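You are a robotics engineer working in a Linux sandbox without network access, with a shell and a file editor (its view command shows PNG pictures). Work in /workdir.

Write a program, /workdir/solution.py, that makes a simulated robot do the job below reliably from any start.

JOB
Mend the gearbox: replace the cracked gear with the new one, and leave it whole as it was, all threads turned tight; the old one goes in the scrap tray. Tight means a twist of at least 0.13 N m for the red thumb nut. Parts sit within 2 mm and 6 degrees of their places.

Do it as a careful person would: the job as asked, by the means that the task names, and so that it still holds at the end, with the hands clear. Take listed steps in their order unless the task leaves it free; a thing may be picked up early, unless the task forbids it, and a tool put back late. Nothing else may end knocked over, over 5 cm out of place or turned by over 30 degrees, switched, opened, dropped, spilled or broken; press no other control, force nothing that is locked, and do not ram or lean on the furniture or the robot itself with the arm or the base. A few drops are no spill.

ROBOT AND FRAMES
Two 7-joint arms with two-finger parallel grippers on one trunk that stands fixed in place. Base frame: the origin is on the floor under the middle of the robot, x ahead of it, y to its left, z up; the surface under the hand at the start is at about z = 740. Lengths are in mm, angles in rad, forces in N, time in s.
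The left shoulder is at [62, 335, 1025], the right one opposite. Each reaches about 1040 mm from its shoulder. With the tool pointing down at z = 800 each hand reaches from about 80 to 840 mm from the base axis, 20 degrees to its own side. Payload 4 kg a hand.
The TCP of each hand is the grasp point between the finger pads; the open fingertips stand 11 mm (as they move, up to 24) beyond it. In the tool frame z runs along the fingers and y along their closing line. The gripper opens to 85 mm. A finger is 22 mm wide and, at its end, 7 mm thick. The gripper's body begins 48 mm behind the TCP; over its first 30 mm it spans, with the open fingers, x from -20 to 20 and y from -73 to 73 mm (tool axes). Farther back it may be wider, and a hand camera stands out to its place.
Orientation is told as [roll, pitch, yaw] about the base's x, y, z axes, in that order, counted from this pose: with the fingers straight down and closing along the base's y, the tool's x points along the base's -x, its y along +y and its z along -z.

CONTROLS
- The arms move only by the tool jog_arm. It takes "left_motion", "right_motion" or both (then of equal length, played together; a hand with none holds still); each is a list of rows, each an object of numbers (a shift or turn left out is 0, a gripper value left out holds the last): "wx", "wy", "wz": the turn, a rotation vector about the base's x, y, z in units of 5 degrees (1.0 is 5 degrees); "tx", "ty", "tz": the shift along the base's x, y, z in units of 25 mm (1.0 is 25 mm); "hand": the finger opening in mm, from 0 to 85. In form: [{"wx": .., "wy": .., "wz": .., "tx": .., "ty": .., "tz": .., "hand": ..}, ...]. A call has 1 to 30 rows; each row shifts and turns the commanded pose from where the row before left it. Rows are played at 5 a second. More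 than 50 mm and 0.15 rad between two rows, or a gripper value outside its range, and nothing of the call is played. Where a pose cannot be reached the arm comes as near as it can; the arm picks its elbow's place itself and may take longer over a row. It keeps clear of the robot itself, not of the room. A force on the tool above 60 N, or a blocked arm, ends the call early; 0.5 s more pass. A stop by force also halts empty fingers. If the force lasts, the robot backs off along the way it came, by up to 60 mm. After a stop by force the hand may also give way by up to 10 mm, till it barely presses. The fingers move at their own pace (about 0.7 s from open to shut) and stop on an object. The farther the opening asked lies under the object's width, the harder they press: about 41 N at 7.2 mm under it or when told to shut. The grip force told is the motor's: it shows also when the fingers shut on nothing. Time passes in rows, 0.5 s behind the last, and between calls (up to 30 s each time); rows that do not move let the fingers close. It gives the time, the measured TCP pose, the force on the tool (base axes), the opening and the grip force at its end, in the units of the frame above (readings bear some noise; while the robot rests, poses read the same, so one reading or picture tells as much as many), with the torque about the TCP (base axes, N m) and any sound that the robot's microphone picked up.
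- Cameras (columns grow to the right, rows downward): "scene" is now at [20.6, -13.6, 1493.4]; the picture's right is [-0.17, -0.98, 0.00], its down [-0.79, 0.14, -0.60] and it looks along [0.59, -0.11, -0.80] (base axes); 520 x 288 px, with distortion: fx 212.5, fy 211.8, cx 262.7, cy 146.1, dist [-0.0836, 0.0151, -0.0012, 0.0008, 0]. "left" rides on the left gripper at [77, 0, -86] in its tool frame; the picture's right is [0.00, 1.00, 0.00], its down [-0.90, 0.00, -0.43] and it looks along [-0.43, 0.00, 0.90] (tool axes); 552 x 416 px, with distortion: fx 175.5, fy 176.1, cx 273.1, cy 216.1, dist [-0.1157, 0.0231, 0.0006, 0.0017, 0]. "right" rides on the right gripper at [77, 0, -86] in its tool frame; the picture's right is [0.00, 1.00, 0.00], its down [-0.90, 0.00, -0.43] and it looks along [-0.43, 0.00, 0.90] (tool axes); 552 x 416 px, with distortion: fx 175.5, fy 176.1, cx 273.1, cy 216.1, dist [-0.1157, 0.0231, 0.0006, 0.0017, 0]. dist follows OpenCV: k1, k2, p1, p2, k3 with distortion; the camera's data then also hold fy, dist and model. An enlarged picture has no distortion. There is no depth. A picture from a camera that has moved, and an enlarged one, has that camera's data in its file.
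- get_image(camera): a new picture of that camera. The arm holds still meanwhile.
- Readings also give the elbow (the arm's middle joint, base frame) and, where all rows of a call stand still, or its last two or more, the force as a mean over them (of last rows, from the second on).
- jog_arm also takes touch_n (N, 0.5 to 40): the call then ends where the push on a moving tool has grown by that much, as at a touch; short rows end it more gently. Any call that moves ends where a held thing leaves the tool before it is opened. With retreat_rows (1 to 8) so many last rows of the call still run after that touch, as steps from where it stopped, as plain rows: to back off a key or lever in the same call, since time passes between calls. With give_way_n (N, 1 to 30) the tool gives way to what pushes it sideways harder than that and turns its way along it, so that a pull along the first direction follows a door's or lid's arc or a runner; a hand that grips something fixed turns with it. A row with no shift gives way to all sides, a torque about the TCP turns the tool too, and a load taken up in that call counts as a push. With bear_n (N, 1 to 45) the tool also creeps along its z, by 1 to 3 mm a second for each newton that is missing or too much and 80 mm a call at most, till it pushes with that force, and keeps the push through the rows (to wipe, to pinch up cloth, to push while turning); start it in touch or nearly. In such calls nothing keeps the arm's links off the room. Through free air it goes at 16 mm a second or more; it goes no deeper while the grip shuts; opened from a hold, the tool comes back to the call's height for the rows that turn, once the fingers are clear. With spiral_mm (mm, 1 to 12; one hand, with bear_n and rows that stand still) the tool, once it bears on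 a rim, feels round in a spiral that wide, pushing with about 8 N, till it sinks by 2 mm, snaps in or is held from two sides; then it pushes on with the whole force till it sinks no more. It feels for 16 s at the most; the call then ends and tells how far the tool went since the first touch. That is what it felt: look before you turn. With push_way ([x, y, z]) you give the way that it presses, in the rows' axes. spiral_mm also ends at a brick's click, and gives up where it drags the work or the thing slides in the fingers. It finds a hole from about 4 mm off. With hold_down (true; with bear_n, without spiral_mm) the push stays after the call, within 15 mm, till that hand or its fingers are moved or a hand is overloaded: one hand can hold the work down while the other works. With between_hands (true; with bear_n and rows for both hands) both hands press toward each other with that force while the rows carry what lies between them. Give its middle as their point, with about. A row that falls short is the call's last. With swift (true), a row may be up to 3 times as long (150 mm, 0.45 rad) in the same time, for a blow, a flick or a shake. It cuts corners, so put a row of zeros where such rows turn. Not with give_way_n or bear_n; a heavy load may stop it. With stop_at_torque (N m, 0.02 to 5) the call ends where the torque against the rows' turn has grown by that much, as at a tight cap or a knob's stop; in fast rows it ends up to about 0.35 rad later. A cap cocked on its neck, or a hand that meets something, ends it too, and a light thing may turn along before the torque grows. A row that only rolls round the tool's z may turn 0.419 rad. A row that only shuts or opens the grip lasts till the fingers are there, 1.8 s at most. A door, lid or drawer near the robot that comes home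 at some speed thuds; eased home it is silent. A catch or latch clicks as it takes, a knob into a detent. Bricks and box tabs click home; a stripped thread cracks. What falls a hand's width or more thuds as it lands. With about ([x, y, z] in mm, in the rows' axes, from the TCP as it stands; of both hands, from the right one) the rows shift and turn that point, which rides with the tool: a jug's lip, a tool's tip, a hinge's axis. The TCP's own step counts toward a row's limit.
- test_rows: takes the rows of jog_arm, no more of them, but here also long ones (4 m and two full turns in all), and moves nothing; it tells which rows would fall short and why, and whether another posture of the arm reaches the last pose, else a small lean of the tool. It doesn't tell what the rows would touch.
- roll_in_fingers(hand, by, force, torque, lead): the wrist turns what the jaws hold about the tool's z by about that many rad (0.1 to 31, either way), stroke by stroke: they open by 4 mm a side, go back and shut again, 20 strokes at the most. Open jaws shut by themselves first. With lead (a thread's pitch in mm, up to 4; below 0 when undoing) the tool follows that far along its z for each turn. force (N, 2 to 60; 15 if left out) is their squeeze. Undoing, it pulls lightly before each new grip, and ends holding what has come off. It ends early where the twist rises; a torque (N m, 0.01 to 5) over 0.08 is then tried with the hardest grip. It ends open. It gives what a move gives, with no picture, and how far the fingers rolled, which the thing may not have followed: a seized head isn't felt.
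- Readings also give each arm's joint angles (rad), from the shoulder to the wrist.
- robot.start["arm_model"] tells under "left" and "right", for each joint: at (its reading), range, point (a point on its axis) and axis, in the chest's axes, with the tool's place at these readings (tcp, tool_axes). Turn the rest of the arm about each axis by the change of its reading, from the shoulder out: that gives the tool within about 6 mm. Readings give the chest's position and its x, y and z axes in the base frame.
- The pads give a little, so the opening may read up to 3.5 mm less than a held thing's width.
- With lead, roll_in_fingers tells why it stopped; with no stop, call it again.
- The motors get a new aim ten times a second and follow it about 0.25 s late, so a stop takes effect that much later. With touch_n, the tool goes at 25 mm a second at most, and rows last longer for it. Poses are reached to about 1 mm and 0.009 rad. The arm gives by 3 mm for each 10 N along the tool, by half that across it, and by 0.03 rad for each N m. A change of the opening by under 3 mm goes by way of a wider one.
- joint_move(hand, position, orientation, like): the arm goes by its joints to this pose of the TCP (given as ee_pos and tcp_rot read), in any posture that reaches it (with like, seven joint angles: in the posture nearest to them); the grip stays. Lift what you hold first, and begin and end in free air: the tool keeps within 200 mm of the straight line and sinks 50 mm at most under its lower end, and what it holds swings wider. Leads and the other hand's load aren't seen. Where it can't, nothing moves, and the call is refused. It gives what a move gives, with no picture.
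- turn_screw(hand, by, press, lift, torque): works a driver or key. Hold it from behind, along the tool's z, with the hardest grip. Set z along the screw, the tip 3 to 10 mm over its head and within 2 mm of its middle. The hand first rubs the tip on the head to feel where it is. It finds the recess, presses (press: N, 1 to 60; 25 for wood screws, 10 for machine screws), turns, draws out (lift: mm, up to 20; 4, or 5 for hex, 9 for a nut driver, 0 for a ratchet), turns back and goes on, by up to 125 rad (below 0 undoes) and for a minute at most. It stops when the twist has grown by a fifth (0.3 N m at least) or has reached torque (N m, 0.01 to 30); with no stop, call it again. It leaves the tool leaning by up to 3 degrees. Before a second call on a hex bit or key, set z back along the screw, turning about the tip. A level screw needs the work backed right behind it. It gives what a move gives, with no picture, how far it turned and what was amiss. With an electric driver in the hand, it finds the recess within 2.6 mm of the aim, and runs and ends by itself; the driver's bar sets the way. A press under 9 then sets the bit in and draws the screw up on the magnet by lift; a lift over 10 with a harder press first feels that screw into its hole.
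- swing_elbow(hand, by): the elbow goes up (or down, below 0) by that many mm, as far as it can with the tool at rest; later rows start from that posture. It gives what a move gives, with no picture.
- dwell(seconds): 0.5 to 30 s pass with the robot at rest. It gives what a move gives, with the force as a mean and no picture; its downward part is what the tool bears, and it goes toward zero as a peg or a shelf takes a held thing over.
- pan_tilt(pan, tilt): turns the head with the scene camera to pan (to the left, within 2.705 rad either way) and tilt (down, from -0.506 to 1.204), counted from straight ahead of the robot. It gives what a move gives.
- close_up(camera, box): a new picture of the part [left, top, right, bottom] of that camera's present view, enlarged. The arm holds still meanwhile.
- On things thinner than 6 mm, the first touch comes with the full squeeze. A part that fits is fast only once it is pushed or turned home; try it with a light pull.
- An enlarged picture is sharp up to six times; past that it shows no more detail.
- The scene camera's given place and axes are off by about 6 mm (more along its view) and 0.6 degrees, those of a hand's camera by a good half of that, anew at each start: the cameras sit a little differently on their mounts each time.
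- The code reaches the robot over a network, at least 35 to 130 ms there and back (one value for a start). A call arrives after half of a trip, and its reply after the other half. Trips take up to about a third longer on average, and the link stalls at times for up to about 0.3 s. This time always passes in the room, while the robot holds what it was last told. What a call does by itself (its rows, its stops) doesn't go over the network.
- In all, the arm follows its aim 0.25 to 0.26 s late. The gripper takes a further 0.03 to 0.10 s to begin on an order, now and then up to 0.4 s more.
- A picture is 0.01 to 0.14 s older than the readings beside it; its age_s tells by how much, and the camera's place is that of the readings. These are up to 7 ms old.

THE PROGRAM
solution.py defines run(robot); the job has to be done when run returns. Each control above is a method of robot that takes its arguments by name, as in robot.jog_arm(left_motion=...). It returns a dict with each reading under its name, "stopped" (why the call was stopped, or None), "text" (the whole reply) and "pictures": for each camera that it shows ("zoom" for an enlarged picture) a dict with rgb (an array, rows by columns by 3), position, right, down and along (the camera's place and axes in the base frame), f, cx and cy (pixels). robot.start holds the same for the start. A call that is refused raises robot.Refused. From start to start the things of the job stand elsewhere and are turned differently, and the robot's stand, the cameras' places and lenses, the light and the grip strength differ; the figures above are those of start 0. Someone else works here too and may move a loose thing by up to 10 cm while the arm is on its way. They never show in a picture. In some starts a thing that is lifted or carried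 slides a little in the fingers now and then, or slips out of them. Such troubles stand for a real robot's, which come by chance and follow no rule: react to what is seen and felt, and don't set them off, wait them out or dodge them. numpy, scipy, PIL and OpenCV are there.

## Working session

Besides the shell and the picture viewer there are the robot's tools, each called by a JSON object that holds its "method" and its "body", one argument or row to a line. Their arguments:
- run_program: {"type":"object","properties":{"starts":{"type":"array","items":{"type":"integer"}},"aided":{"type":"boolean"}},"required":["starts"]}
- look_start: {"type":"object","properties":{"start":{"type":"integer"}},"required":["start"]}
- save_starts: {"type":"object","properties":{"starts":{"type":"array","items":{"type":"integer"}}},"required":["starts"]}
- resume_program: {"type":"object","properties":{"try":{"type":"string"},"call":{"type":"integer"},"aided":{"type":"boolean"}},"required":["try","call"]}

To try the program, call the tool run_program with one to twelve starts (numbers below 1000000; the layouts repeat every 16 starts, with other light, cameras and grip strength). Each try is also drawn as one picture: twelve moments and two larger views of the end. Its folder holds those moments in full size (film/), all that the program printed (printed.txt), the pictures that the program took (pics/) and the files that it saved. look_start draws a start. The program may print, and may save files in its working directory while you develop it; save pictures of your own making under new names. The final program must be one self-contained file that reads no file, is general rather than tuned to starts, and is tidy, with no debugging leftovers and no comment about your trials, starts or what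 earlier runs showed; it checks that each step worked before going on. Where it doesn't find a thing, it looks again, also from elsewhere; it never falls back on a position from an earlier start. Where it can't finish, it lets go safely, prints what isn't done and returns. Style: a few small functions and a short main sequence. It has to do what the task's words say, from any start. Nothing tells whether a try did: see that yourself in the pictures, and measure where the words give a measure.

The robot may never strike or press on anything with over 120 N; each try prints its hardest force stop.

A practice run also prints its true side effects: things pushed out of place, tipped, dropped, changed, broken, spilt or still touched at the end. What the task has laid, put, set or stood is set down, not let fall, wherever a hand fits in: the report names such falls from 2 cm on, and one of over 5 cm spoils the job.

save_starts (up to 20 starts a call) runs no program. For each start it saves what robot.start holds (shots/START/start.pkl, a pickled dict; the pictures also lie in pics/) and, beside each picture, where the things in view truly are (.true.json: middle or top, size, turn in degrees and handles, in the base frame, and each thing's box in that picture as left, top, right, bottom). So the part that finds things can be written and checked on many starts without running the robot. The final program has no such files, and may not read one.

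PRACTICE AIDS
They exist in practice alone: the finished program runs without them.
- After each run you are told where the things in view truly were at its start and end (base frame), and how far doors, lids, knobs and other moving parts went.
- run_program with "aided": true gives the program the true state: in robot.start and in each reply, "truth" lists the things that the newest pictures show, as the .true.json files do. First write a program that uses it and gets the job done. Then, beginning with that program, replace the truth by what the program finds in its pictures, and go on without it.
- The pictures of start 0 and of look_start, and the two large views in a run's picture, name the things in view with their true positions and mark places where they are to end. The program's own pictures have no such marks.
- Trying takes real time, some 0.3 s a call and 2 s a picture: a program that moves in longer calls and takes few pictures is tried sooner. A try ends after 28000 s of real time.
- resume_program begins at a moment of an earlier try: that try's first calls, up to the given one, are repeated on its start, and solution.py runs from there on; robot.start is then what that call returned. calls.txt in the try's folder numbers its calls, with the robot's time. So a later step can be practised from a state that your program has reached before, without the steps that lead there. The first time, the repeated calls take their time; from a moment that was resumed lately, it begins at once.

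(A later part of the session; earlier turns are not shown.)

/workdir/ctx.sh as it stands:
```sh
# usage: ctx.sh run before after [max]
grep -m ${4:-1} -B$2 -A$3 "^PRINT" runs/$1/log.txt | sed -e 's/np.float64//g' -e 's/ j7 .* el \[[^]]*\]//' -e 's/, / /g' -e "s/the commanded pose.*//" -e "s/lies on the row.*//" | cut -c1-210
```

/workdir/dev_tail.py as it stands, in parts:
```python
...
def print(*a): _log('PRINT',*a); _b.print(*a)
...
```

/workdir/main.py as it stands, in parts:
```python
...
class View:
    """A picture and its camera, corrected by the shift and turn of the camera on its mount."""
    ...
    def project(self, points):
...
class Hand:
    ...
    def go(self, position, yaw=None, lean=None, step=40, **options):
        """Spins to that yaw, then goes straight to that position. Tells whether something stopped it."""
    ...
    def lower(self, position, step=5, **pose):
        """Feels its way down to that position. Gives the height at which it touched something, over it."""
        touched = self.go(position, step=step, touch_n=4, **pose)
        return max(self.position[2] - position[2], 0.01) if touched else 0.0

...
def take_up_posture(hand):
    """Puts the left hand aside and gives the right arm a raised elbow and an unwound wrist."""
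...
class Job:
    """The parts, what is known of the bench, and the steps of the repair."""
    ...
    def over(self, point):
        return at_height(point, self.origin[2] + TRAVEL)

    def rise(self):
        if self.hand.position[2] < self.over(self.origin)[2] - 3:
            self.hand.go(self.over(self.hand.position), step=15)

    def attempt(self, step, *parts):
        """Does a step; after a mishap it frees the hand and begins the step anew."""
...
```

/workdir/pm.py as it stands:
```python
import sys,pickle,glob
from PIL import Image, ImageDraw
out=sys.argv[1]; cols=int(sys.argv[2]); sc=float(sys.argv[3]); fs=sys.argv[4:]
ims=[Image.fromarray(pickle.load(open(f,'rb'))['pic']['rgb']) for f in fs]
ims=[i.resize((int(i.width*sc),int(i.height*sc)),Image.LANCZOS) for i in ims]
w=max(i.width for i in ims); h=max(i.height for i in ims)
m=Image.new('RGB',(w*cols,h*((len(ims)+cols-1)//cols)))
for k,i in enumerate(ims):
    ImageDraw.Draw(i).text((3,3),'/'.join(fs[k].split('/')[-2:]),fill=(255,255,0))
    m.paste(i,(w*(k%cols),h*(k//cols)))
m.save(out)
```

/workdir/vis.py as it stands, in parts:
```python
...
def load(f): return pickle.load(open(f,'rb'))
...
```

```bash
cd /workdir; cat exp_sleeve_tail.py; cat runs/017_start34/log.txt | tail -22 | cut -c1-250; cat shots/0/*/*.true.json 2>/dev/null | head -0; ls shots/0 shots/0/pics; python3 -c "
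import json
d=json.load(open('shots/0/pics/000_scene.true.json'))
for t in (d if isinstance(d,list) else d.get('things',d)): print(t)"
```

```text
import builtins as _b, pickle as _pk
_L=open('log.txt','w',buffering=1)
def P(*a): _b.print(*a,file=_L)
_n=[0]
def save(h,tag,r):
    _n[0]+=1
    _pk.dump(dict(pic=list(r['pictures'].values())[0],truth=r.get('truth'),mount=h.mount,origin=J.origin,yaw=J.yaw,r={a:v for a,v in h.reading.items() if a not in('pictures','truth','arm_model')}),open('%03d_%s.pkl'%(_n[0],tag),'wb'))
def T(h,tag,box=(235,215,311,285)):
    r=h.robot.close_up(camera='right',box=list(box)); save(h,tag,r)
    t=[t for t in r['truth'] if 'sleeve' in t['name']]
    P(' ',tag,h.reading['t'],'w',h.reading['right_grip_width'],h.reading['right_finger_force'],[((np.array(x['centre'])-h.position).round(1).tolist(),x['yaw'],x['tilt']) for x in t])
    return t
def run(robot):
    global J
    J=job=Job(robot); h=job.hand
    take_up_posture(h); job.attempt(job.find_gearbox)
    # side views of the gearbox
    h.go(job.over(job.origin+[-120,0,0]),0.6,0); h.go(job.over(job.origin+[-120,0,0]),0.3,0)
    for p in (*job.nuts,job.bar,job.sleeve): job.attempt(job.take_off,p)
    s=job.sleeve; a=s.place; b=job.free_spot(job.green); spots=[b,a]
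    for i in range(20):
        try:
            job.locate(s)
            tcp=tcp_for(s,s.place,ACROSS); h.go(job.over(tcp),ACROSS,0); h.grip(26)
            h.go(tcp+15*UP); h.settle(tcp,ACROSS); h.grip(0 if i%2==0 else 9)
            if not h.holds(s): raise Mishap('missed')
            P('carry',i); T(h,'held'); h.load=s
            job.rise(); h.go(job.over(spots[i%2]),ACROSS,0); T(h,'carried')
            tcp=tcp_for(s,spots[i%2],ACROSS)
            h.lower(tcp+12*UP); T(h,'lowered'); h.lower(tcp-6*UP,step=3); h.grip(26); s.place=spots[i%2]; job.rise()
        except Mishap as m:
            P('MISHAP',i,m,h.position); job.free_hand()
            h.go(job.over(s.place+77*heading(ACROSS)),ACROSS,0); t=T(h,'lost',(150,20,400,230))
            if not t or t[0]['tilt']>20: break
            s.place=at_height(t[0]['centre'],job.origin[2])
MISHAP 0 missed [384.5 -59.5 768.1]
  lost 407.7 w 29.9 0.0 [([59.4, -153.2, -141.6], -98.0, 0)]
MISHAP 1 the hand does not get to its place [ 446.2 -135.9  781.3]
  lost 426.0 w 48.3 0.0 [([-10.3, -84.4, -142.8], -77.0, 90)]
shots/0:
pics
start.pkl

shots/0/pics:
000_left.json
000_left.png
000_left.true.json
000_right.json
000_right.png
000_right.true.json
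000_scene.json
000_scene.png
000_scene.true.json
{'name': 'white gear', 'centre': [584.0, -26.0, 799.0], 'size': [55.0, 56.0, 45.0], 'yaw': -90.0, 'tilt': 0, 'foot_top_z': [777.0, 822.0], 'box': [237, 139, 248, 149]}
{'name': 'new gear', 'centre': [476.0, -207.0, 749.0], 'size': [55.0, 56.0, 18.0], 'yaw': 113.0, 'tilt': 0, 'foot_top_z': [740.0, 758.0], 'box': [284, 157, 297, 169]}
{'name': 'green gear', 'centre': [584.0, -103.0, 808.0], 'size': [55.0, 56.0, 27.0], 'yaw': -90.0, 'tilt': 0, 'foot_top_z': [795.0, 822.0], 'box': [254, 136, 267, 143]}
{'name': 'bridge bar', 'centre': [584.0, -60.0, 826.0], 'size': [226.0, 24.0, 8.0], 'yaw': -90.0, 'tilt': 0, 'foot_top_z': [822.0, 830.0], 'box': [222, 130, 278, 142]}
{'name': 'red thumb nut', 'centre': [584.0, 42.0, 836.0], 'size': [20.0, 20.0, 12.0], 'yaw': -90.0, 'tilt': 0, 'foot_top_z': [830.0, 842.0]}
{'name': 'red thumb nut', 'centre': [584.0, -162.0, 836.0], 'size': [20.0, 20.0, 12.0], 'yaw': -90.0, 'tilt': 0, 'foot_top_z': [830.0, 842.0]}
{'name': 'cracked gear', 'centre': [584.0, -64.0, 794.0], 'size': [55.0, 56.0, 18.0], 'yaw': -90.0, 'tilt': 0, 'foot_top_z': [785.0, 803.0], 'box': [245, 138, 258, 146]}
{'name': 'scrap tray', 'top': [609.0, -295.0, 744.0], 'size': [114.0, 114.0], 'yaw': -94.0}
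{'name': 'scrap tray', 'centre': [609.0, -295.0, 754.0], 'size': [120.0, 120.0, 28.0], 'yaw': -94.0, 'tilt': 0, 'foot_top_z': [740.0, 768.0], 'box': [287, 121, 318, 147]}
{'name': 'motor pinion', 'centre': [584.0, 12.0, 781.0], 'moves': 'turns', 'axis': [0.0, 0.0, 1.0], 'pivot': [584.0, 12.0, 776.0], 'now': 0.0, 'shut_open': [0.0, 360.0], 'box': [230, 141, 237, 148]}
```

```bash
cd /workdir; for s in 34 39 41; do tail -8 runs/017_start$s/log.txt | cut -c1-200; done; python3 pm.py m1.png 3 1.0 runs/017_start34/*lost.pkl runs/017_start39/*lost.pkl runs/017_start41/*lost.pkl
```

```text
MISHAP 0 missed [384.5 -59.5 768.1]
  lost 407.7 w 29.9 0.0 [([59.4, -153.2, -141.6], -98.0, 0)]
MISHAP 1 the hand does not get to its place [ 446.2 -135.9  781.3]
  lost 426.0 w 48.3 0.0 [([-10.3, -84.4, -142.8], -77.0, 90)]
carry 6
  held 515.7 w 11.2 44.0 [([0.0, 0.2, -17.4], -69.0, 1)]
  carried 519.4 w 11.2 44.5 [([0.2, 0.0, -18.1], -70.0, 1)]
  lowered 524.9 w 11.2 44.8 [([-0.1, -0.2, -17.6], -70.0, 1)]
carry 7
  held 542.1 w 11.1 10.2 [([0.4, 0.3, -17.3], -69.0, 1)]
MISHAP 7 the sleeve slipped out of the fingers [ 354.  -310.4  890. ]
  lost 547.4 w 30.4 0.0 [([-78.7, -73.2, -142.9], -87.0, 90)]
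  carried 577.3 w 12.0 37.2 [([0.5, 0.3, -17.4], -90.0, 0)]
  lowered 582.6 w 12.0 36.6 [([-0.6, 0.1, -17.5], -90.0, 0)]
carry 7
  held 596.7 w 11.8 14.5 [([-0.1, -1.7, -17.7], -90.0, 1)]
  carried 601.3 w 11.8 14.2 [([0.3, -1.0, -18.4], -90.0, 0)]
  lowered 606.9 w 11.8 14.8 [([-0.4, -1.9, -17.6], -90.0, 0)]
MISHAP 8 missed [385.9 -61.5 768.1]
  lost 630.3 w 29.9 0.0 [([72.7, -137.6, -140.1], -140.0, 90)]
```

View /workdir/m1.png

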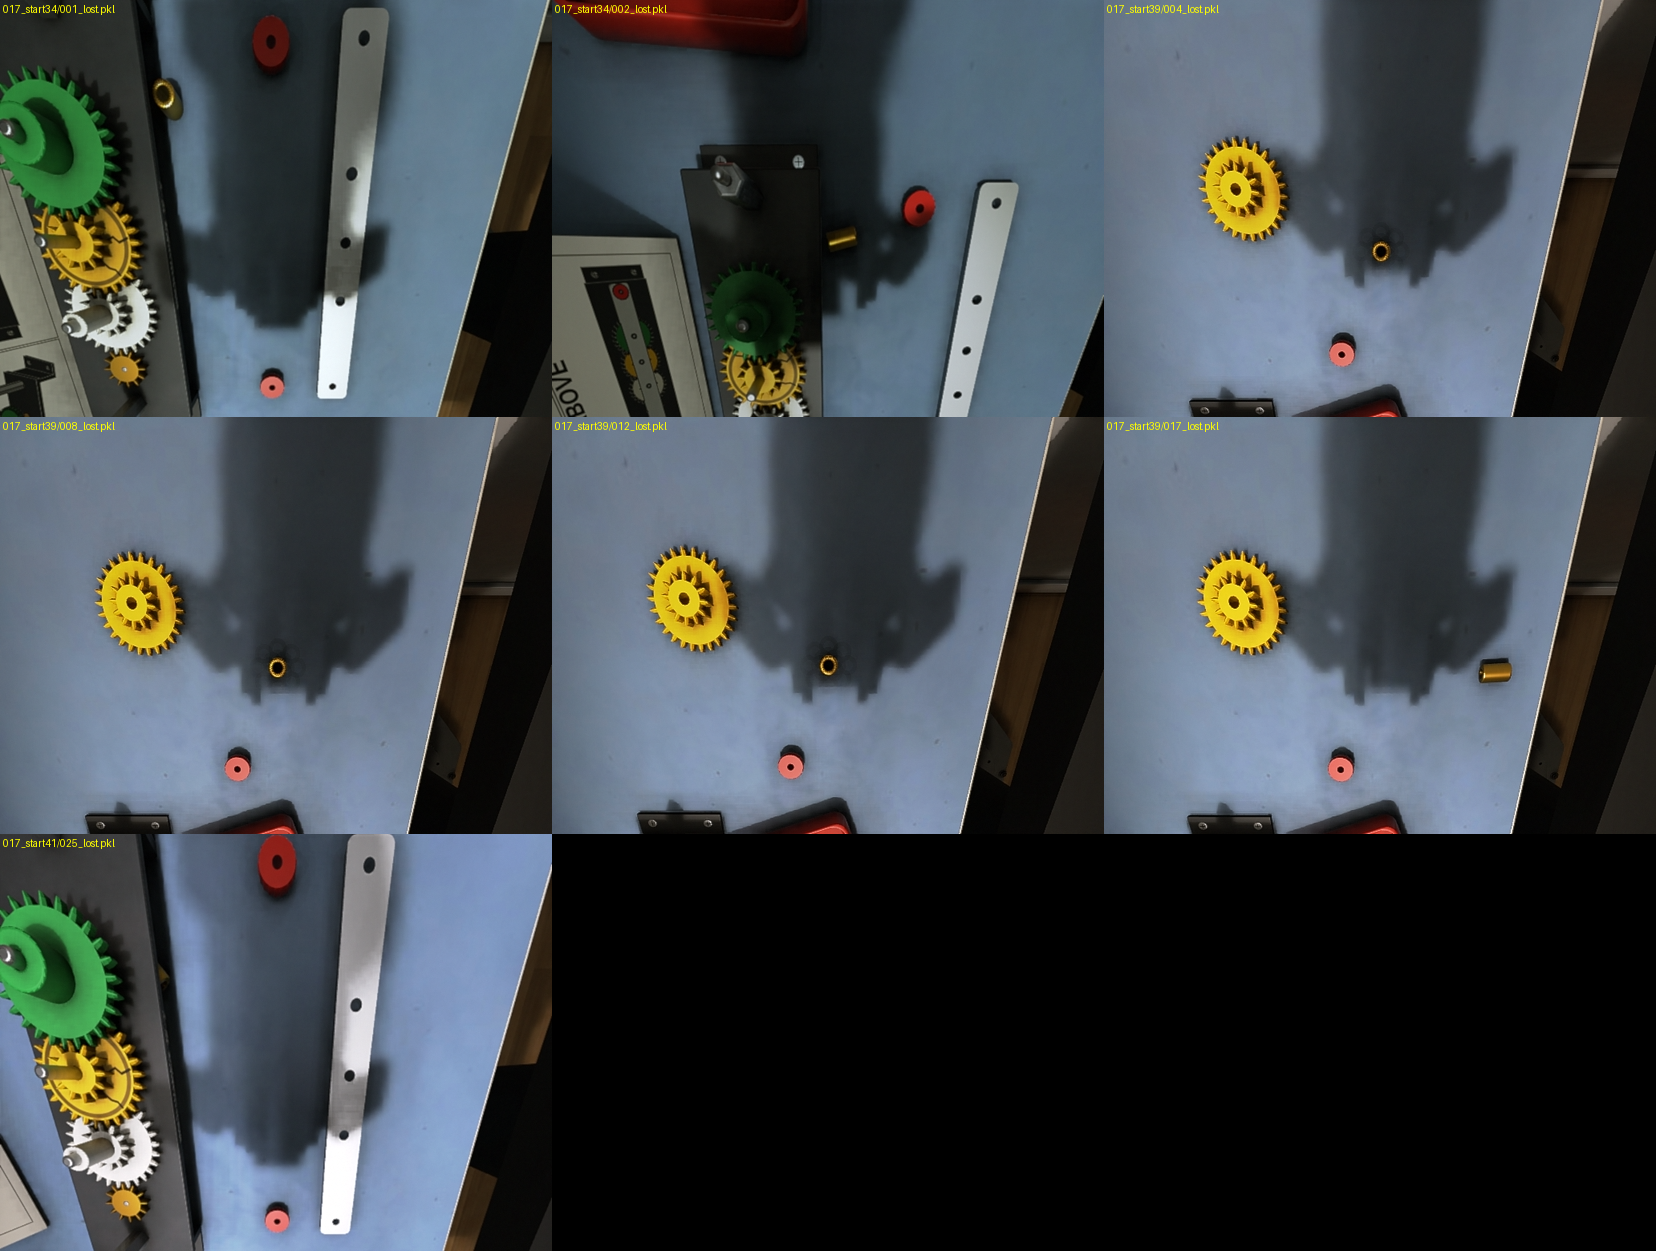

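```bash
cd /workdir; for r in runs/011* runs/012* runs/016*; do n=$(grep -c "^PRINT" $r/log.txt 2>/dev/null); echo "$r $(grep -h '^PRINT' $r/log.txt | cut -c7-60 | sort | uniq -c | tr '\n' ';')"; done; for s in 34 35 39 43; do echo == $s; sh ctx.sh 016_start$s 4 0 1; done; grep -B3 "slipped" runs/017_start43/log.txt | cut -c1-150
```

```text
runs/011_start1 
runs/011_start10 
runs/011_start11 
runs/011_start12 
runs/011_start13 
runs/011_start14 
runs/011_start15 
runs/011_start3 
runs/011_start4 
runs/011_start6 
runs/011_start7 
runs/011_start8 
runs/012_start16       1 The gearbox is mended and the cracked gear lies in the;      1 the thumb nut does not get tight;
runs/012_start20       1   put on bar;      1   put on green gear;      1   put on new gear;      1   put on sleeve;      2   put on thumb nut;      1 Stopped: the new gear has shifted in the fingers. Not ;      5 the new gear has shifted in the fingers;      1 the new gear needs a fresh grip;
runs/012_start22       1   put on bar;      1   put on sleeve;      2   put on thumb nut;      1 Stopped: the sleeve has shifted in the fingers. Not do;      1 the green gear has shifted in the fingers;      6 the sleeve has shifted in the fingers;
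runs/012_start27       1   put on bar;      1   put on green gear;      1   put on new gear;      1   put on sleeve;      2   put on thumb nut;      1   scrap cracked gear;      1 Stopped: the cracked gear is not in sight. Not done:;      6 the cracked gear is not in sight;
runs/016_start32       1 The gearbox is mended and the cracked gear lies in the;
runs/016_start33       1 The gearbox is mended and the cracked gear lies in the;
runs/016_start34       1 The gearbox is mended and the cracked gear lies in the;      1 the sleeve slipped out of the fingers;
runs/016_start35       1 The gearbox is mended and the cracked gear lies in the;      1 the fingers missed the thumb nut;      1 the thumb nut slipped out of the fingers;
runs/016_start36       1 The gearbox is mended and the cracked gear lies in the;      1 the new gear needs a fresh grip;
runs/016_start37       1 The gearbox is mended and the cracked gear lies in the;
runs/016_start38       1 The gearbox is mended and the cracked gear lies in the;      1 the new gear does not go down to its seat;
runs/016_start39       1 The gearbox is mended and the cracked gear lies in the;      2 the scrap tray is not in sight;      1 the sleeve slipped out of the fingers;
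runs/016_start40       2   put on thumb nut;      1 Stopped: the hand does not get to its place. Not done:;      1 the fingers missed the thumb nut;      5 the hand does not get to its place;      5 the sleeve is not in sight;
runs/016_start41       1 The gearbox is mended and the cracked gear lies in the;
runs/016_start42       1 The gearbox is mended and the cracked gear lies in the;      1 the thumb nut does not catch its thread;
runs/016_start43       1   put on bar;      1   put on sleeve;      2   put on thumb nut;      1 Stopped: the sleeve is not in sight. Not done:;      5 the sleeve is not in sight;      1 the sleeve slipped out of the fingers;
== 34
178 take_off:sleeve>grasp>rise>go 374.2 [483.5 -63.0 890.3] [-0.002 -0.003 1.567] F [0.7 0.1 -0.5] Mz 0.0 w 12.0 39.9 
  # free_spot ('sleeve' [-100.0 0.0 0.0])
179 take_off:sleeve>park>set_down>go 375.6 [384.5 -61.1 890.7] [0.003 0.0 1.567] F [0.6 -0.7 0.7] Mz 0.0 w 11.0 40.1 
180 take_off:sleeve>park>set_down>lower>go 381.0 [385.0 -57.4 780.4] [-0.002 0.002 1.573] F [-0.3 1.3 0.1] Mz -0.02 w 11.0 8.6 
PRINT the sleeve slipped out of the fingers
== 35
149 take_off:thumb>grasp>rise>go 321.4 [484.4 42.5 891.2] [-0.001 0.004 2.953] F [0.1 0.1 0.5] Mz -0.04 w 18.1 47.1 
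  # free_spot ('thumb nut' [-100.0 100.0 0.0])
150 take_off:thumb>park>set_down>go 323.9 [383.4 40.0 887.3] [0.002 0.001 1.572] F [0.1 -0.7 0.2] Mz -0.02 w 18.1 46.3 
151 take_off:thumb>park>set_down>lower>go 328.4 [384.8 39.2 800.0] [0.002 0.001 1.571] F [-0.7 0.6 0.3] Mz 0.0 w 0.0 35.9 ['stopped in row 20 (right hand): the held thing left the tool; 
PRINT the thumb nut slipped out of the fingers
== 39
175 take_off:sleeve>grasp>settle 358.4 [484.7 -64.7 831.5] [-0.007 -0.004 1.574] F [0.6 -0.2 0.1] Mz -0.02 w 26.5 0.1 
176 take_off:sleeve>grasp>settle 359.4 [483.9 -64.4 831.4] [-0.007 -0.004 1.574] F [0.4 -0.4 1.1] Mz 0.0 w 26.5 0.1 
177 take_off:sleeve>grasp>grip 361.0 [483.8 -64.4 831.3] [-0.007 -0.004 1.574] F [-0.08 0.03 -0.33] Mz 0.01 w 12.1 44.7 
178 take_off:sleeve>grasp>rise>go 363.1 [483.2 -65.1 890.4] [0.001 -0.002 1.567] F [0.3 0.1 -0.5] Mz 0.05 w 0.1 36.6 ['stopped in row 5 (right hand): the held thing left the tool; 
PRINT the sleeve slipped out of the fingers
== 43
264 put_on:sleeve>grasp>settle>go 529.5 [332.7 -50.5 768.0] [-0.007 0.004 1.571] F [0.2 0.0 -0.5] Mz 0.03 w 25.6 0.2 
265 put_on:sleeve>grasp>grip 531.1 [332.6 -50.4 768.0] [-0.005 0.002 1.569] F [-0.24 0.07 -0.25] Mz 0.02 w 12.0 49.9 
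266 put_on:sleeve>grasp>rise>go 533.8 [331.9 -50.7 890.5] [-0.005 0.002 1.571] F [0.0 0.1 -0.4] Mz 0.0 w 12.0 49.6 
267 put_on:sleeve>go 535.1 [434.7 -63.4 890.1] [0.003 -0.002 1.572] F [0.0 -0.1 0.6] Mz 0.0 w 0.0 40.2 
PRINT the sleeve slipped out of the fingers
carry 0
  held 401.0 w 11.8 49.7 [([-0.2, -0.3, -17.5], -91.0, 1)]
  carried 405.9 w 11.8 50.0 [([-0.5, -0.7, -17.1], -91.0, 0)]
MISHAP 0 the sleeve slipped out of the fingers [332.6 201.5 809. ]
--
carry 7
  held 585.1 w 11.4 11.9 [([-0.4, -2.1, -17.1], -113.0, 0)]
  carried 590.1 w 11.4 12.0 [([0.2, -2.3, -17.3], -113.0, 0)]
MISHAP 7 the sleeve slipped out of the fingers [334.8 -39.3 783.2]
--
carry 12
  held 713.6 w 11.1 49.7 [([0.1, -1.7, -17.8], -112.0, 0)]
  carried 718.3 w 11.1 49.9 [([-0.4, -1.5, -18.0], -112.0, 0)]
MISHAP 12 the sleeve slipped out of the fingers [333.9 200.1 862.3]
```

```bash
cd /workdir; ls runs/016_start43/*.pkl | sed -n 14,40p; ls runs/002_start0/pics runs/003_start0/pics | head -60
```

```text
runs/016_start43/014_g-find_gearbox-calibrate-look.pkl
runs/016_start43/015_g-find_gearbox-calibrate-look.pkl
runs/016_start43/016_g-find_gearbox-nut_top-look.pkl
runs/016_start43/017_g-find_gearbox-nut_top-look.pkl
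runs/016_start43/018_scrap_cracked-locate-g-close_in-sight-look.pkl
runs/016_start43/019_scrap_cracked-locate-g-close_in-sight-look.pkl
runs/016_start43/020_scrap_cracked-g-close_in-sight-look.pkl
runs/016_start43/021_put_on_new-grasp-locate-g-close_in-sight-look.pkl
runs/016_start43/022_put_on_green-grasp-locate-g-close_in-sight-look.pkl
runs/016_start43/023_put_on_sleeve-grasp-locate-g-close_in-sight-look.pkl
runs/016_start43/024_put_on_sleeve-grasp-locate-g-close_in-sight-look.pkl
runs/016_start43/025_put_on_sleeve-grasp-locate-g-close_in-sight-look.pkl
runs/016_start43/026_put_on_sleeve-grasp-locate-g-close_in-sight-look.pkl
runs/016_start43/027_put_on_sleeve-grasp-locate-g-close_in-sight-look.pkl
runs/016_start43/028_put_on_sleeve-grasp-locate-survey.pkl
runs/016_start43/029_put_on_sleeve-grasp-locate-survey.pkl
runs/016_start43/030_put_on_sleeve-grasp-locate-survey.pkl
runs/016_start43/031_put_on_sleeve-grasp-locate-g-close_in-sight-look.pkl
runs/016_start43/032_put_on_sleeve-grasp-locate-g-close_in-sight-look.pkl
runs/016_start43/033_put_on_sleeve-grasp-locate-g-close_in-sight-look.pkl
runs/016_start43/034_put_on_sleeve-grasp-locate-g-close_in-sight-look.pkl
runs/016_start43/035_put_on_sleeve-grasp-locate-g-close_in-sight-look.pkl
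runs/016_start43/036_put_on_sleeve-grasp-locate-g-close_in-sight-look.pkl
runs/016_start43/037_put_on_sleeve-grasp-locate-g-close_in-sight-look.pkl
runs/016_start43/038_put_on_sleeve-grasp-locate-g-close_in-sight-look.pkl
runs/016_start43/039_put_on_sleeve-grasp-locate-g-close_in-sight-look.pkl
runs/016_start43/040_put_on_sleeve-grasp-locate-survey.pkl
runs/002_start0/pics:
000_left.json
000_left.png
000_right.json
000_right.png
000_scene.json
000_scene.png
001_zoom.json
001_zoom.png
002_zoom.json
002_zoom.png
003_zoom.json
003_zoom.png
004_zoom.json
004_zoom.png
005_zoom.json
005_zoom.png

runs/003_start0/pics:
000_left.json
000_left.png
000_right.json
000_right.png
000_scene.json
000_scene.png
002_zoom.json
002_zoom.png
003_zoom.json
003_zoom.png
004_zoom.json
004_zoom.png
005_zoom.json
005_zoom.png
008_zoom.json
008_zoom.png
010_zoom.json
010_zoom.png
011_zoom.json
011_zoom.png
013_zoom.json
013_zoom.png
014_zoom.json
014_zoom.png
```

```bash
cd /workdir; cat > exp_deck_tail.py <<'EOF'

import builtins as _b, pickle as _pk
_L=open('log.txt','w',buffering=1)
def P(*a): _b.print(*a,file=_L)
_n=[0]
def save(h,tag,r):
    _n[0]+=1
    _pk.dump(dict(pic=list(r['pictures'].values())[0],truth=r.get('truth'),mount=h.mount,origin=J.origin,yaw=J.yaw,r={a:v for a,v in h.reading.items() if a not in('pictures','truth','arm_model')}),open('%03d_%s.pkl'%(_n[0],tag),'wb'))
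def st(h,tag):
    r=h.reading; P(tag,r['t'],r['right_ee_pos'],np.round([h.yaw,h.lean],2),r['right_joint angles'],r['right_elbow'],r['stopped'])
def run(robot):
    global J
    J=job=Job(robot); h=job.hand
    _pk.dump(robot.start['arm_model'],open('arm.pkl','wb'))
    take_up_posture(h); job.attempt(job.find_gearbox)
    P(job.origin,job.yaw)
    # camera on the robot's side of the gearbox, low down, looking under the deck
    for yaw in (1.0,0.6,0.3,0.0):
        h.go(job.over(job.origin+[-110,0,0]),yaw,0); st(h,'yaw')
    h.lower(job.origin+[-110,0,45],step=10); st(h,'low')
    save(h,'low',robot.get_image(camera='right'))
    save(h,'lowz',robot.close_up(camera='right',box=[100,130,450,400]))
    job.rise()
    for yaw in (1.0,1.57,2.2):
        h.go(job.over(job.origin+[-150,0,0]),yaw,0); st(h,'yaw')
    h.go(job.over(job.origin+[-150,0,0]),1.57,0)
    h.lower(job.origin+[-130,0,40],step=10); st(h,'low')
    save(h,'side',robot.get_image(camera='right'))
    save(h,'sidez',robot.close_up(camera='right',box=[0,0,250,400]))
    job.rise()
    for yaw in (2.4,2.8,3.14):
        h.go(job.over(job.origin+[-80,0,0]),yaw,0); st(h,'yaw')
    for lean in (.3,.6,.8,1.0):
        h.go(job.over(job.origin+[-80,0,0]),3.14,lean); st(h,'lean')
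    save(h,'lean',robot.get_image(camera='right'))
    h.go(job.over(job.origin+[-80,0,0]),3.14,0)
    h.go(job.over(job.origin+[-80,0,0]),1.57,0)
EOF
cat main.py exp_deck_tail.py > solution.py; python3 -c "
import json,glob
for s in range(16):
    d=json.load(open(f'shots/{s}/pics/000_scene.true.json'))
    d=d if isinstance(d,list) else d.get('things',d)
    g=lambda n:[t['centre'] for t in d if t['name']==n and 'centre' in t][0]
    b=g('bridge bar'); print(s,b[:2],'new',[round(a-c) for a,c in zip(g('new gear'),b)][:2],'tray',[round(a-c) for a,c in zip(g('scrap tray'),b)][:2])
"
```

```text
0 [584.0, -60.0] new [-108, -147] tray [25, -235]
1 [484.0, -110.0] new [-133, -84] tray [-51, -266]
2 [484.0, -60.0] new [-121, -240] tray [25, -235]
3 [484.0, -60.0] new [-76, 4] tray [-161, -277]
4 [484.0, -110.0] new [-199, -243] tray [-125, -78]
5 [584.0, -60.0] new [-124, -254] tray [0, -207]
6 [534.0, -60.0] new [-28, -219] tray [-149, -174]
7 [484.0, -60.0] new [-42, -285] tray [-105, -63]
8 [434.0, -110.0] new [-64, -270] tray [-143, -82]
9 [484.0, -60.0] new [-171, -215] tray [-1, -222]
10 [534.0, -110.0] new [-26, -260] tray [-180, -102]
11 [434.0, -60.0] new [-161, -16] tray [-51, -245]
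12 [584.0, -60.0] new [-93, -259] tray [-142, -53]
13 [484.0, -60.0] new [-160, -139] tray [25, -235]
14 [434.0, -60.0] new [-121, -311] tray [-98, -94]
15 [484.0, -60.0] new [-161, -70] tray [25, -235]
```

{"method": "run_program", "body": {
  "starts": [0],
  "aided": true
}}

```text
start 0: the program ran to its end; ended at 88 s after 57 calls; force stops 0; side effects: none; picture: runs/018_start0/film.png
truly, at the start (base frame, mm): white gear middle [584.0, -26.0, 799.0], turned -90.0 degrees; new gear middle [476.0, -207.0, 749.0], turned 113.0 degrees; green gear middle [584.0, -103.0, 808.0], turned -90.0 degrees; bridge bar middle [584.0, -60.0, 826.0], turned -90.0 degrees; red thumb nut middle [584.0, 42.0, 836.0], turned -90.0 degrees; red thumb nut middle [584.0, -162.0, 836.0], turned -90.0 degrees; cracked gear middle [584.0, -64.0, 794.0], turned -90.0 degrees; scrap tray top [609.0, -295.0, 744.0], turned -94.0 degrees; scrap tray middle [609.0, -295.0, 754.0], turned -94.0 degrees; motor pinion middle [584.0, 12.0, 781.0], turned to 0.0 degrees (shut 0.0, open 360.0)
truly, at the end (base frame, mm): white gear middle [584.0, -26.0, 799.0], turned -90.0 degrees; new gear middle [476.0, -207.0, 749.0], turned 113.0 degrees; green gear middle [584.0, -103.0, 808.0], turned -90.0 degrees; brass sleeve middle [584.0, -64.0, 812.0], turned -90.0 degrees; bridge bar middle [584.0, -60.0, 826.0], turned -90.0 degrees; red thumb nut middle [584.0, 42.0, 836.0], turned -90.0 degrees; red thumb nut middle [584.0, -162.0, 836.0], turned -90.0 degrees; cracked gear middle [584.0, -64.0, 794.0], turned -90.0 degrees; scrap tray top [609.0, -295.0, 744.0], turned -94.0 degrees; motor pinion middle [584.0, 12.0, 781.0], turned to 0.0 degrees (shut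 0.0, open 360.0); scrap tray middle [609.0, -295.0, 754.0], turned -94.0 degrees; gearbox leaflet middle [869.0, -71.0, 873.0], turned -78.0 degrees; black lead middle [442.0, 412.0, 743.0]; blue lead middle [442.0, 572.0, 743.0]; black plug middle [550.0, 457.0, 745.0], turned -90.0 degrees; black plug middle [550.0, 367.0, 745.0], turned -90.0 degrees
truly, parts that move: motor pinion turns from 0 (shut) to 360 (open) degrees: 0 at the start, 0 to 0 on the way, 0 at the end
```

```bash
cd /workdir; cat runs/018_start0/log.txt; python3 pm.py m1.png 3 1.0 runs/018_start0/*.pkl; python3 -c "
import pickle; a=pickle.load(open('runs/018_start0/arm.pkl','rb')); print(a['right'])"
```

```text
[583.32152867 -59.92404793 740.52898263] 1.5721713355035452
yaw 48.0 [473.5, -60.1, 891.0] [ 1. -0.] [0.846, 0.606, 0.431, 1.588, -0.288, 1.011, -2.475] [224.9, -154.4, 1368.1] None
yaw 49.3 [473.9, -59.3, 889.6] [ 0.6 -0. ] [1.026, 0.67, 0.74, 1.595, -0.499, 1.072, -2.691] [205.1, -108.8, 1353.8] None
yaw 50.6 [473.1, -59.7, 890.9] [0.3 0. ] [1.157, 0.759, 1.0, 1.595, -0.674, 1.171, -2.847] [185.1, -65.4, 1327.6] None
yaw 51.8 [473.1, -60.5, 890.4] [-0.  0.] [1.248, 0.887, 1.253, 1.6, -0.86, 1.309, -3.004] [173.9, -20.3, 1283.9] None
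low 56.8 [473.0, -59.3, 786.4] [0. 0.] [1.201, 1.03, 1.127, 1.7, -1.035, 1.127, -2.892] [199.9, 6.5, 1236.4] None
yaw 61.0 [433.0, -59.7, 890.6] [ 1. -0.] [0.977, 0.555, 0.534, 1.714, -0.339, 0.963, -2.454] [191.5, -151.4, 1381.7] None
yaw 62.5 [433.2, -60.3, 889.8] [1.56 0.  ] [0.654, 0.52, 0.042, 1.7, -0.021, 0.918, -2.182] [228.2, -207.3, 1390.0] None
yaw 64.0 [434.1, -59.8, 889.8] [2.2 0. ] [0.342, 0.571, -0.426, 1.679, 0.278, 0.953, -1.813] [275.4, -260.6, 1380.5] None
low 70.8 [453.7, -60.3, 780.2] [ 1.57 -0.  ] [0.641, 0.737, 0.072, 1.737, -0.084, 0.674, -2.094] [288.5, -165.6, 1333.0] None
yaw 75.3 [503.0, -59.8, 890.8] [2.4 0. ] [0.258, 0.696, -0.494, 1.468, 0.354, 1.066, -1.566] [321.2, -266.6, 1351.0] None
yaw 76.6 [503.3, -59.8, 890.2] [2.8 0. ] [0.127, 0.77, -0.757, 1.461, 0.559, 1.133, -1.328] [348.8, -300.7, 1331.1] None
yaw 77.9 [503.3, -60.1, 890.1] [3.14 0.  ] [0.03, 0.864, -0.995, 1.457, 0.747, 1.225, -1.117] [377.9, -327.5, 1301.8] None
lean 79.3 [503.7, -59.7, 890.4] [3.15 0.3 ] [0.096, 0.696, -0.885, 1.744, 0.972, 0.935, -1.408] [325.6, -310.8, 1349.6] None
lean 80.8 [503.0, -59.7, 891.1] [3.13 0.6 ] [0.365, 0.557, -0.585, 2.011, 1.4, 0.726, -1.977] [265.9, -258.2, 1384.7] None
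lean 82.1 [503.3, -60.0, 890.0] [3.15 0.8 ] [0.515, 0.592, -0.501, 2.143, 1.759, 0.862, -2.412] [261.1, -220.1, 1377.1] None
lean 83.3 [503.2, -60.7, 890.6] [3.14 1.  ] [0.635, 0.7, -0.459, 2.25, 1.986, 1.14, -2.745] [279.4, -175.7, 1349.0] None
{'at': [0.50283, 0.43441, 0.90129, 1.5029, -0.34366, 1.36939, -2.7194], 'range': [[-3.05433, 3.05433], [-2.19911, 2.19911], [-3.05433, 3.05433], [0.03491, 2.53073], [-3.05433, 3.05433], [-2.04204, 2.04204], [-3.05433, 3.05433]], 'point': [[60.0, -330.0, -128.4], [62.6, -334.7, 0.0], [143.2, -297.6, 190.8], [222.9, -249.3, 379.6], [411.3, -327.3, 336.0], [506.1, -369.6, 314.9], [506.4, -369.5, 147.5]], 'axis': [[0.0, 0.0, 1.0], [-0.4818, 0.8763, 0.0], [-0.3688, -0.2028, -0.9071], [0.3243, 0.8865, -0.33], [-0.8941, 0.4012, 0.1989], [0.4094, 0.9124, 0.0002], [-0.0012, 0.0003, 1.0]], 'slides': [False, False, False, False, False, False, False], 'tcp': [506.6, -369.6, 5.4], 'tool_axes': [[-1.0, -0.0004, -0.0012], [-0.0004, 1.0, -0.0003], [0.0012, -0.0003, -1.0]]}Traceback (most recent call last):
  File "/workdir/pm.py", line 4, in <module>
    ims=[Image.fromarray(pickle.load(open(f,'rb'))['pic']['rgb']) for f in fs]
                         ~~~~~~~~~~~~~~~~~~~~~~~~~^^^^^^^
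KeyError: 'pic'
```

View /workdir/m1.png

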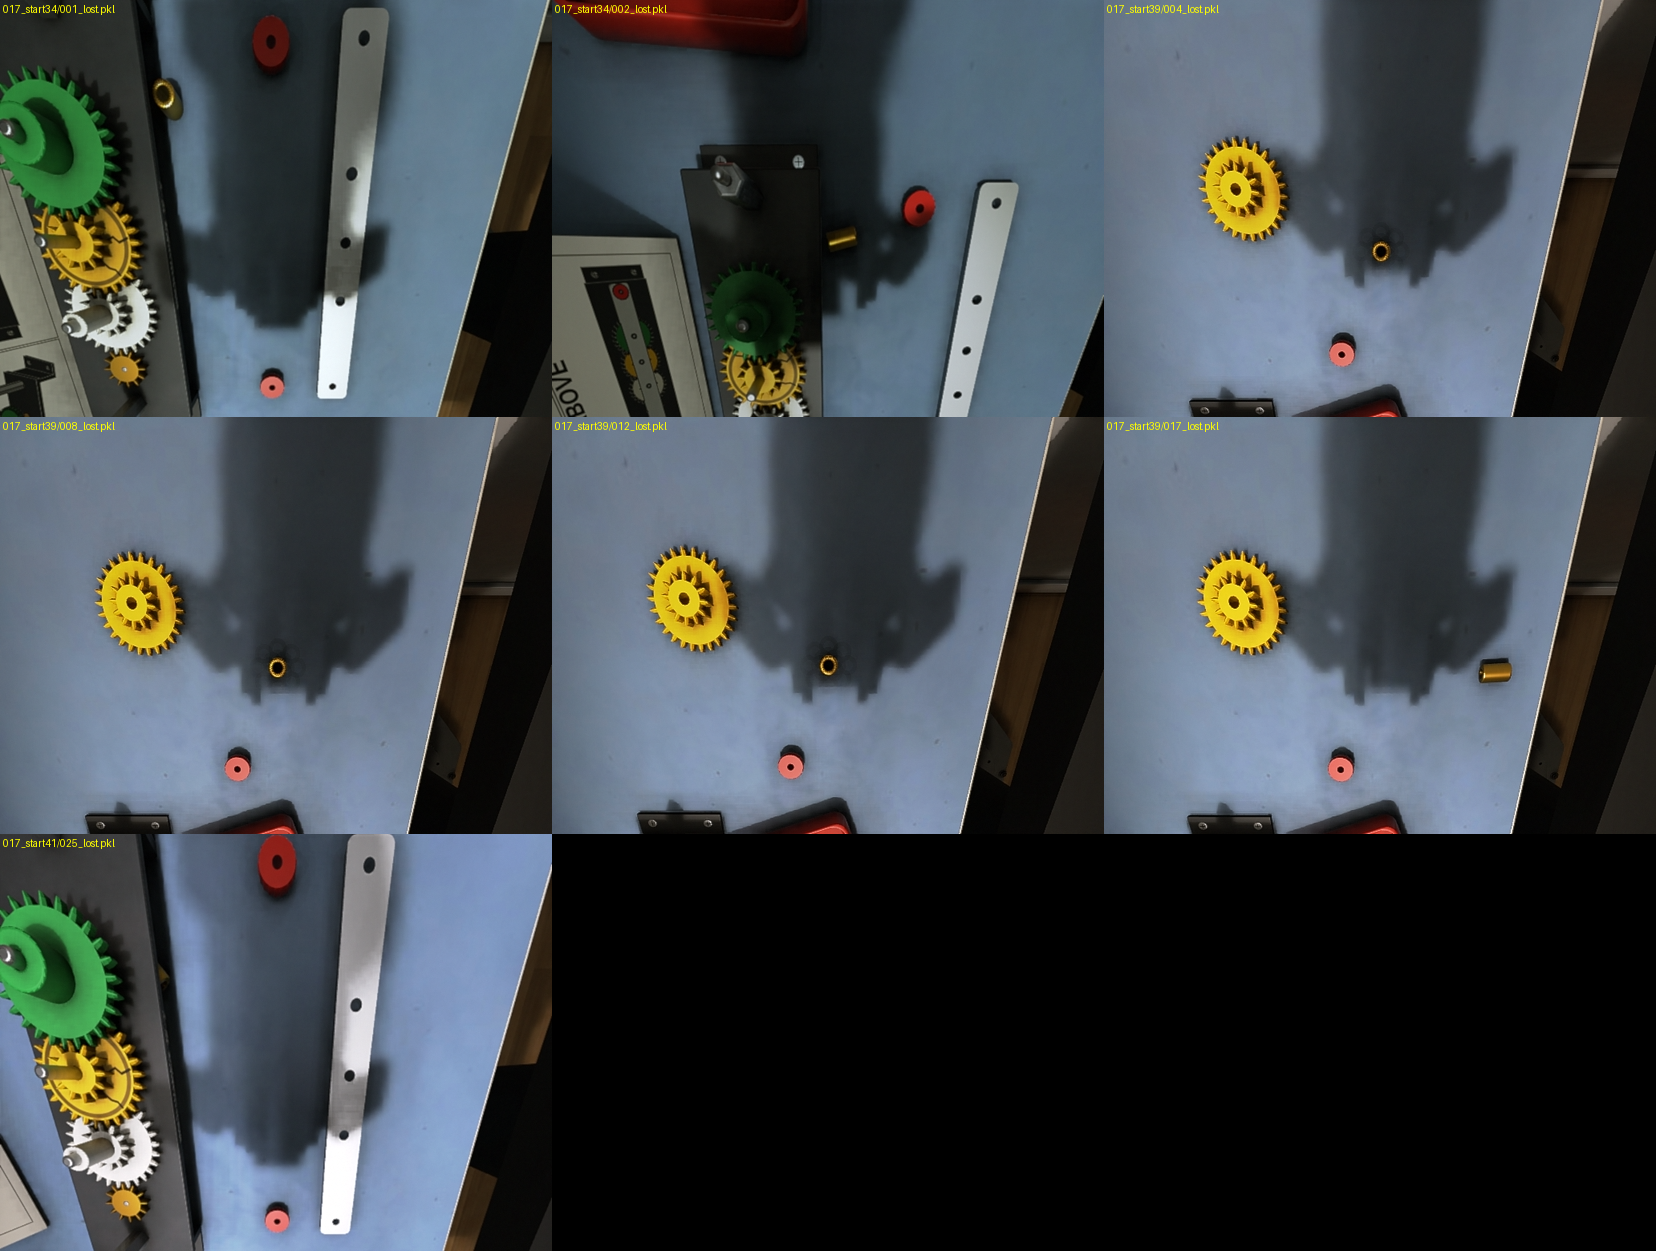

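```bash
cd /workdir; mv runs/018_start0/arm.pkl arm.pkl; python3 pm.py m1.png 3 1.0 runs/018_start0/0*.pkl
```

```text
(no output)
```

View /workdir/m1.png

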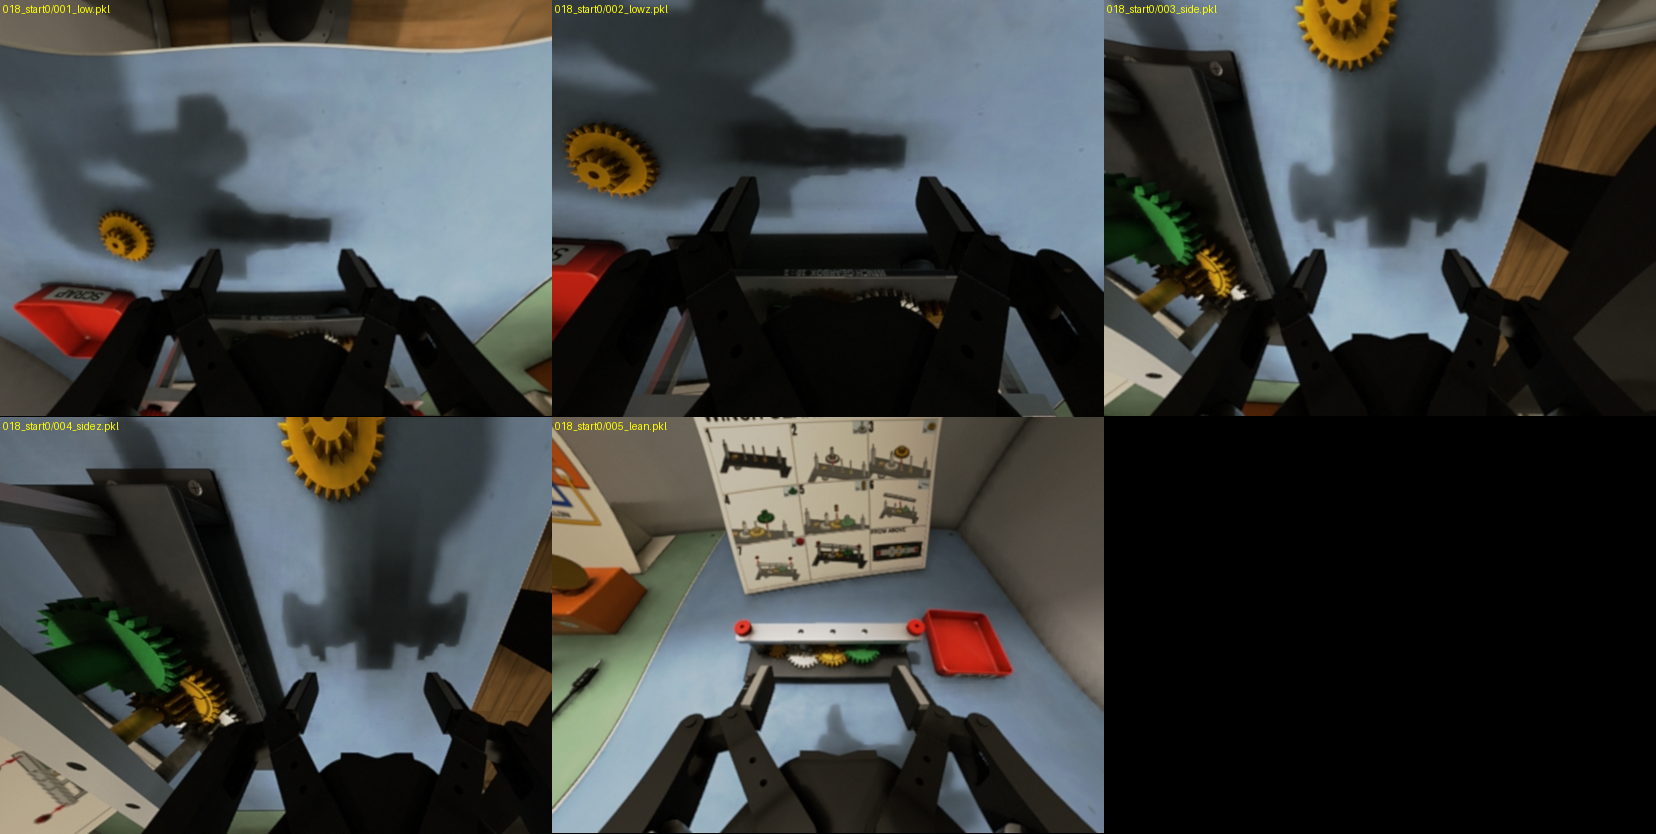

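```bash
cd /workdir; cat > t10.py <<'EOF'
from main import *
from vis import load
from PIL import Image, ImageDraw
import sys
ims=[]
for f,crop in (('runs/018_start0/002_lowz.pkl',(80,180,500,330)),('runs/018_start0/004_sidez.pkl',(40,20,320,330)),('runs/018_start0/005_lean.pkl',(170,180,400,290))):
    d=load(f); v=View(d['pic'],d['mount']); o=np.array([584,-60,740.])
    im=Image.fromarray((255*(d['pic']['rgb']/255.)**.55).astype(np.uint8)); S=3.5
    im=im.crop(crop); im=im.resize((int(im.width*S),int(im.height*S)),Image.BICUBIC); dr=ImageDraw.Draw(im)
    def line(a,b,c):
        P=o+np.linspace(a,b,30); uv=(v.project(P)+.5-crop[:2])*S
        for u in uv: dr.ellipse([u[0]-1,u[1]-1,u[0]+1,u[1]+1],fill=c)
    W,L=36,114
    for z,c in ((36,'red'),(30,'yellow'),(0,'cyan')):
        line([-W,-L,z],[-W,L,z],c); line([-W,-L,z],[W,-L,z],c); line([W,-L,z],[W,L,z],c); line([-W,L,z],[W,L,z],c)
    line([-W,-130,3],[W,-130,3],'lime'); line([-W,130,3],[W,130,3],'lime')
    ims.append(im)
m=Image.new('RGB',(1800,1620)); m.paste(ims[0],(0,0)); m.paste(ims[1],(0,530)); m.paste(ims[2],(990,530)); m.save('m1.png')
EOF
python3 t10.py
```

```text
(no output)
```

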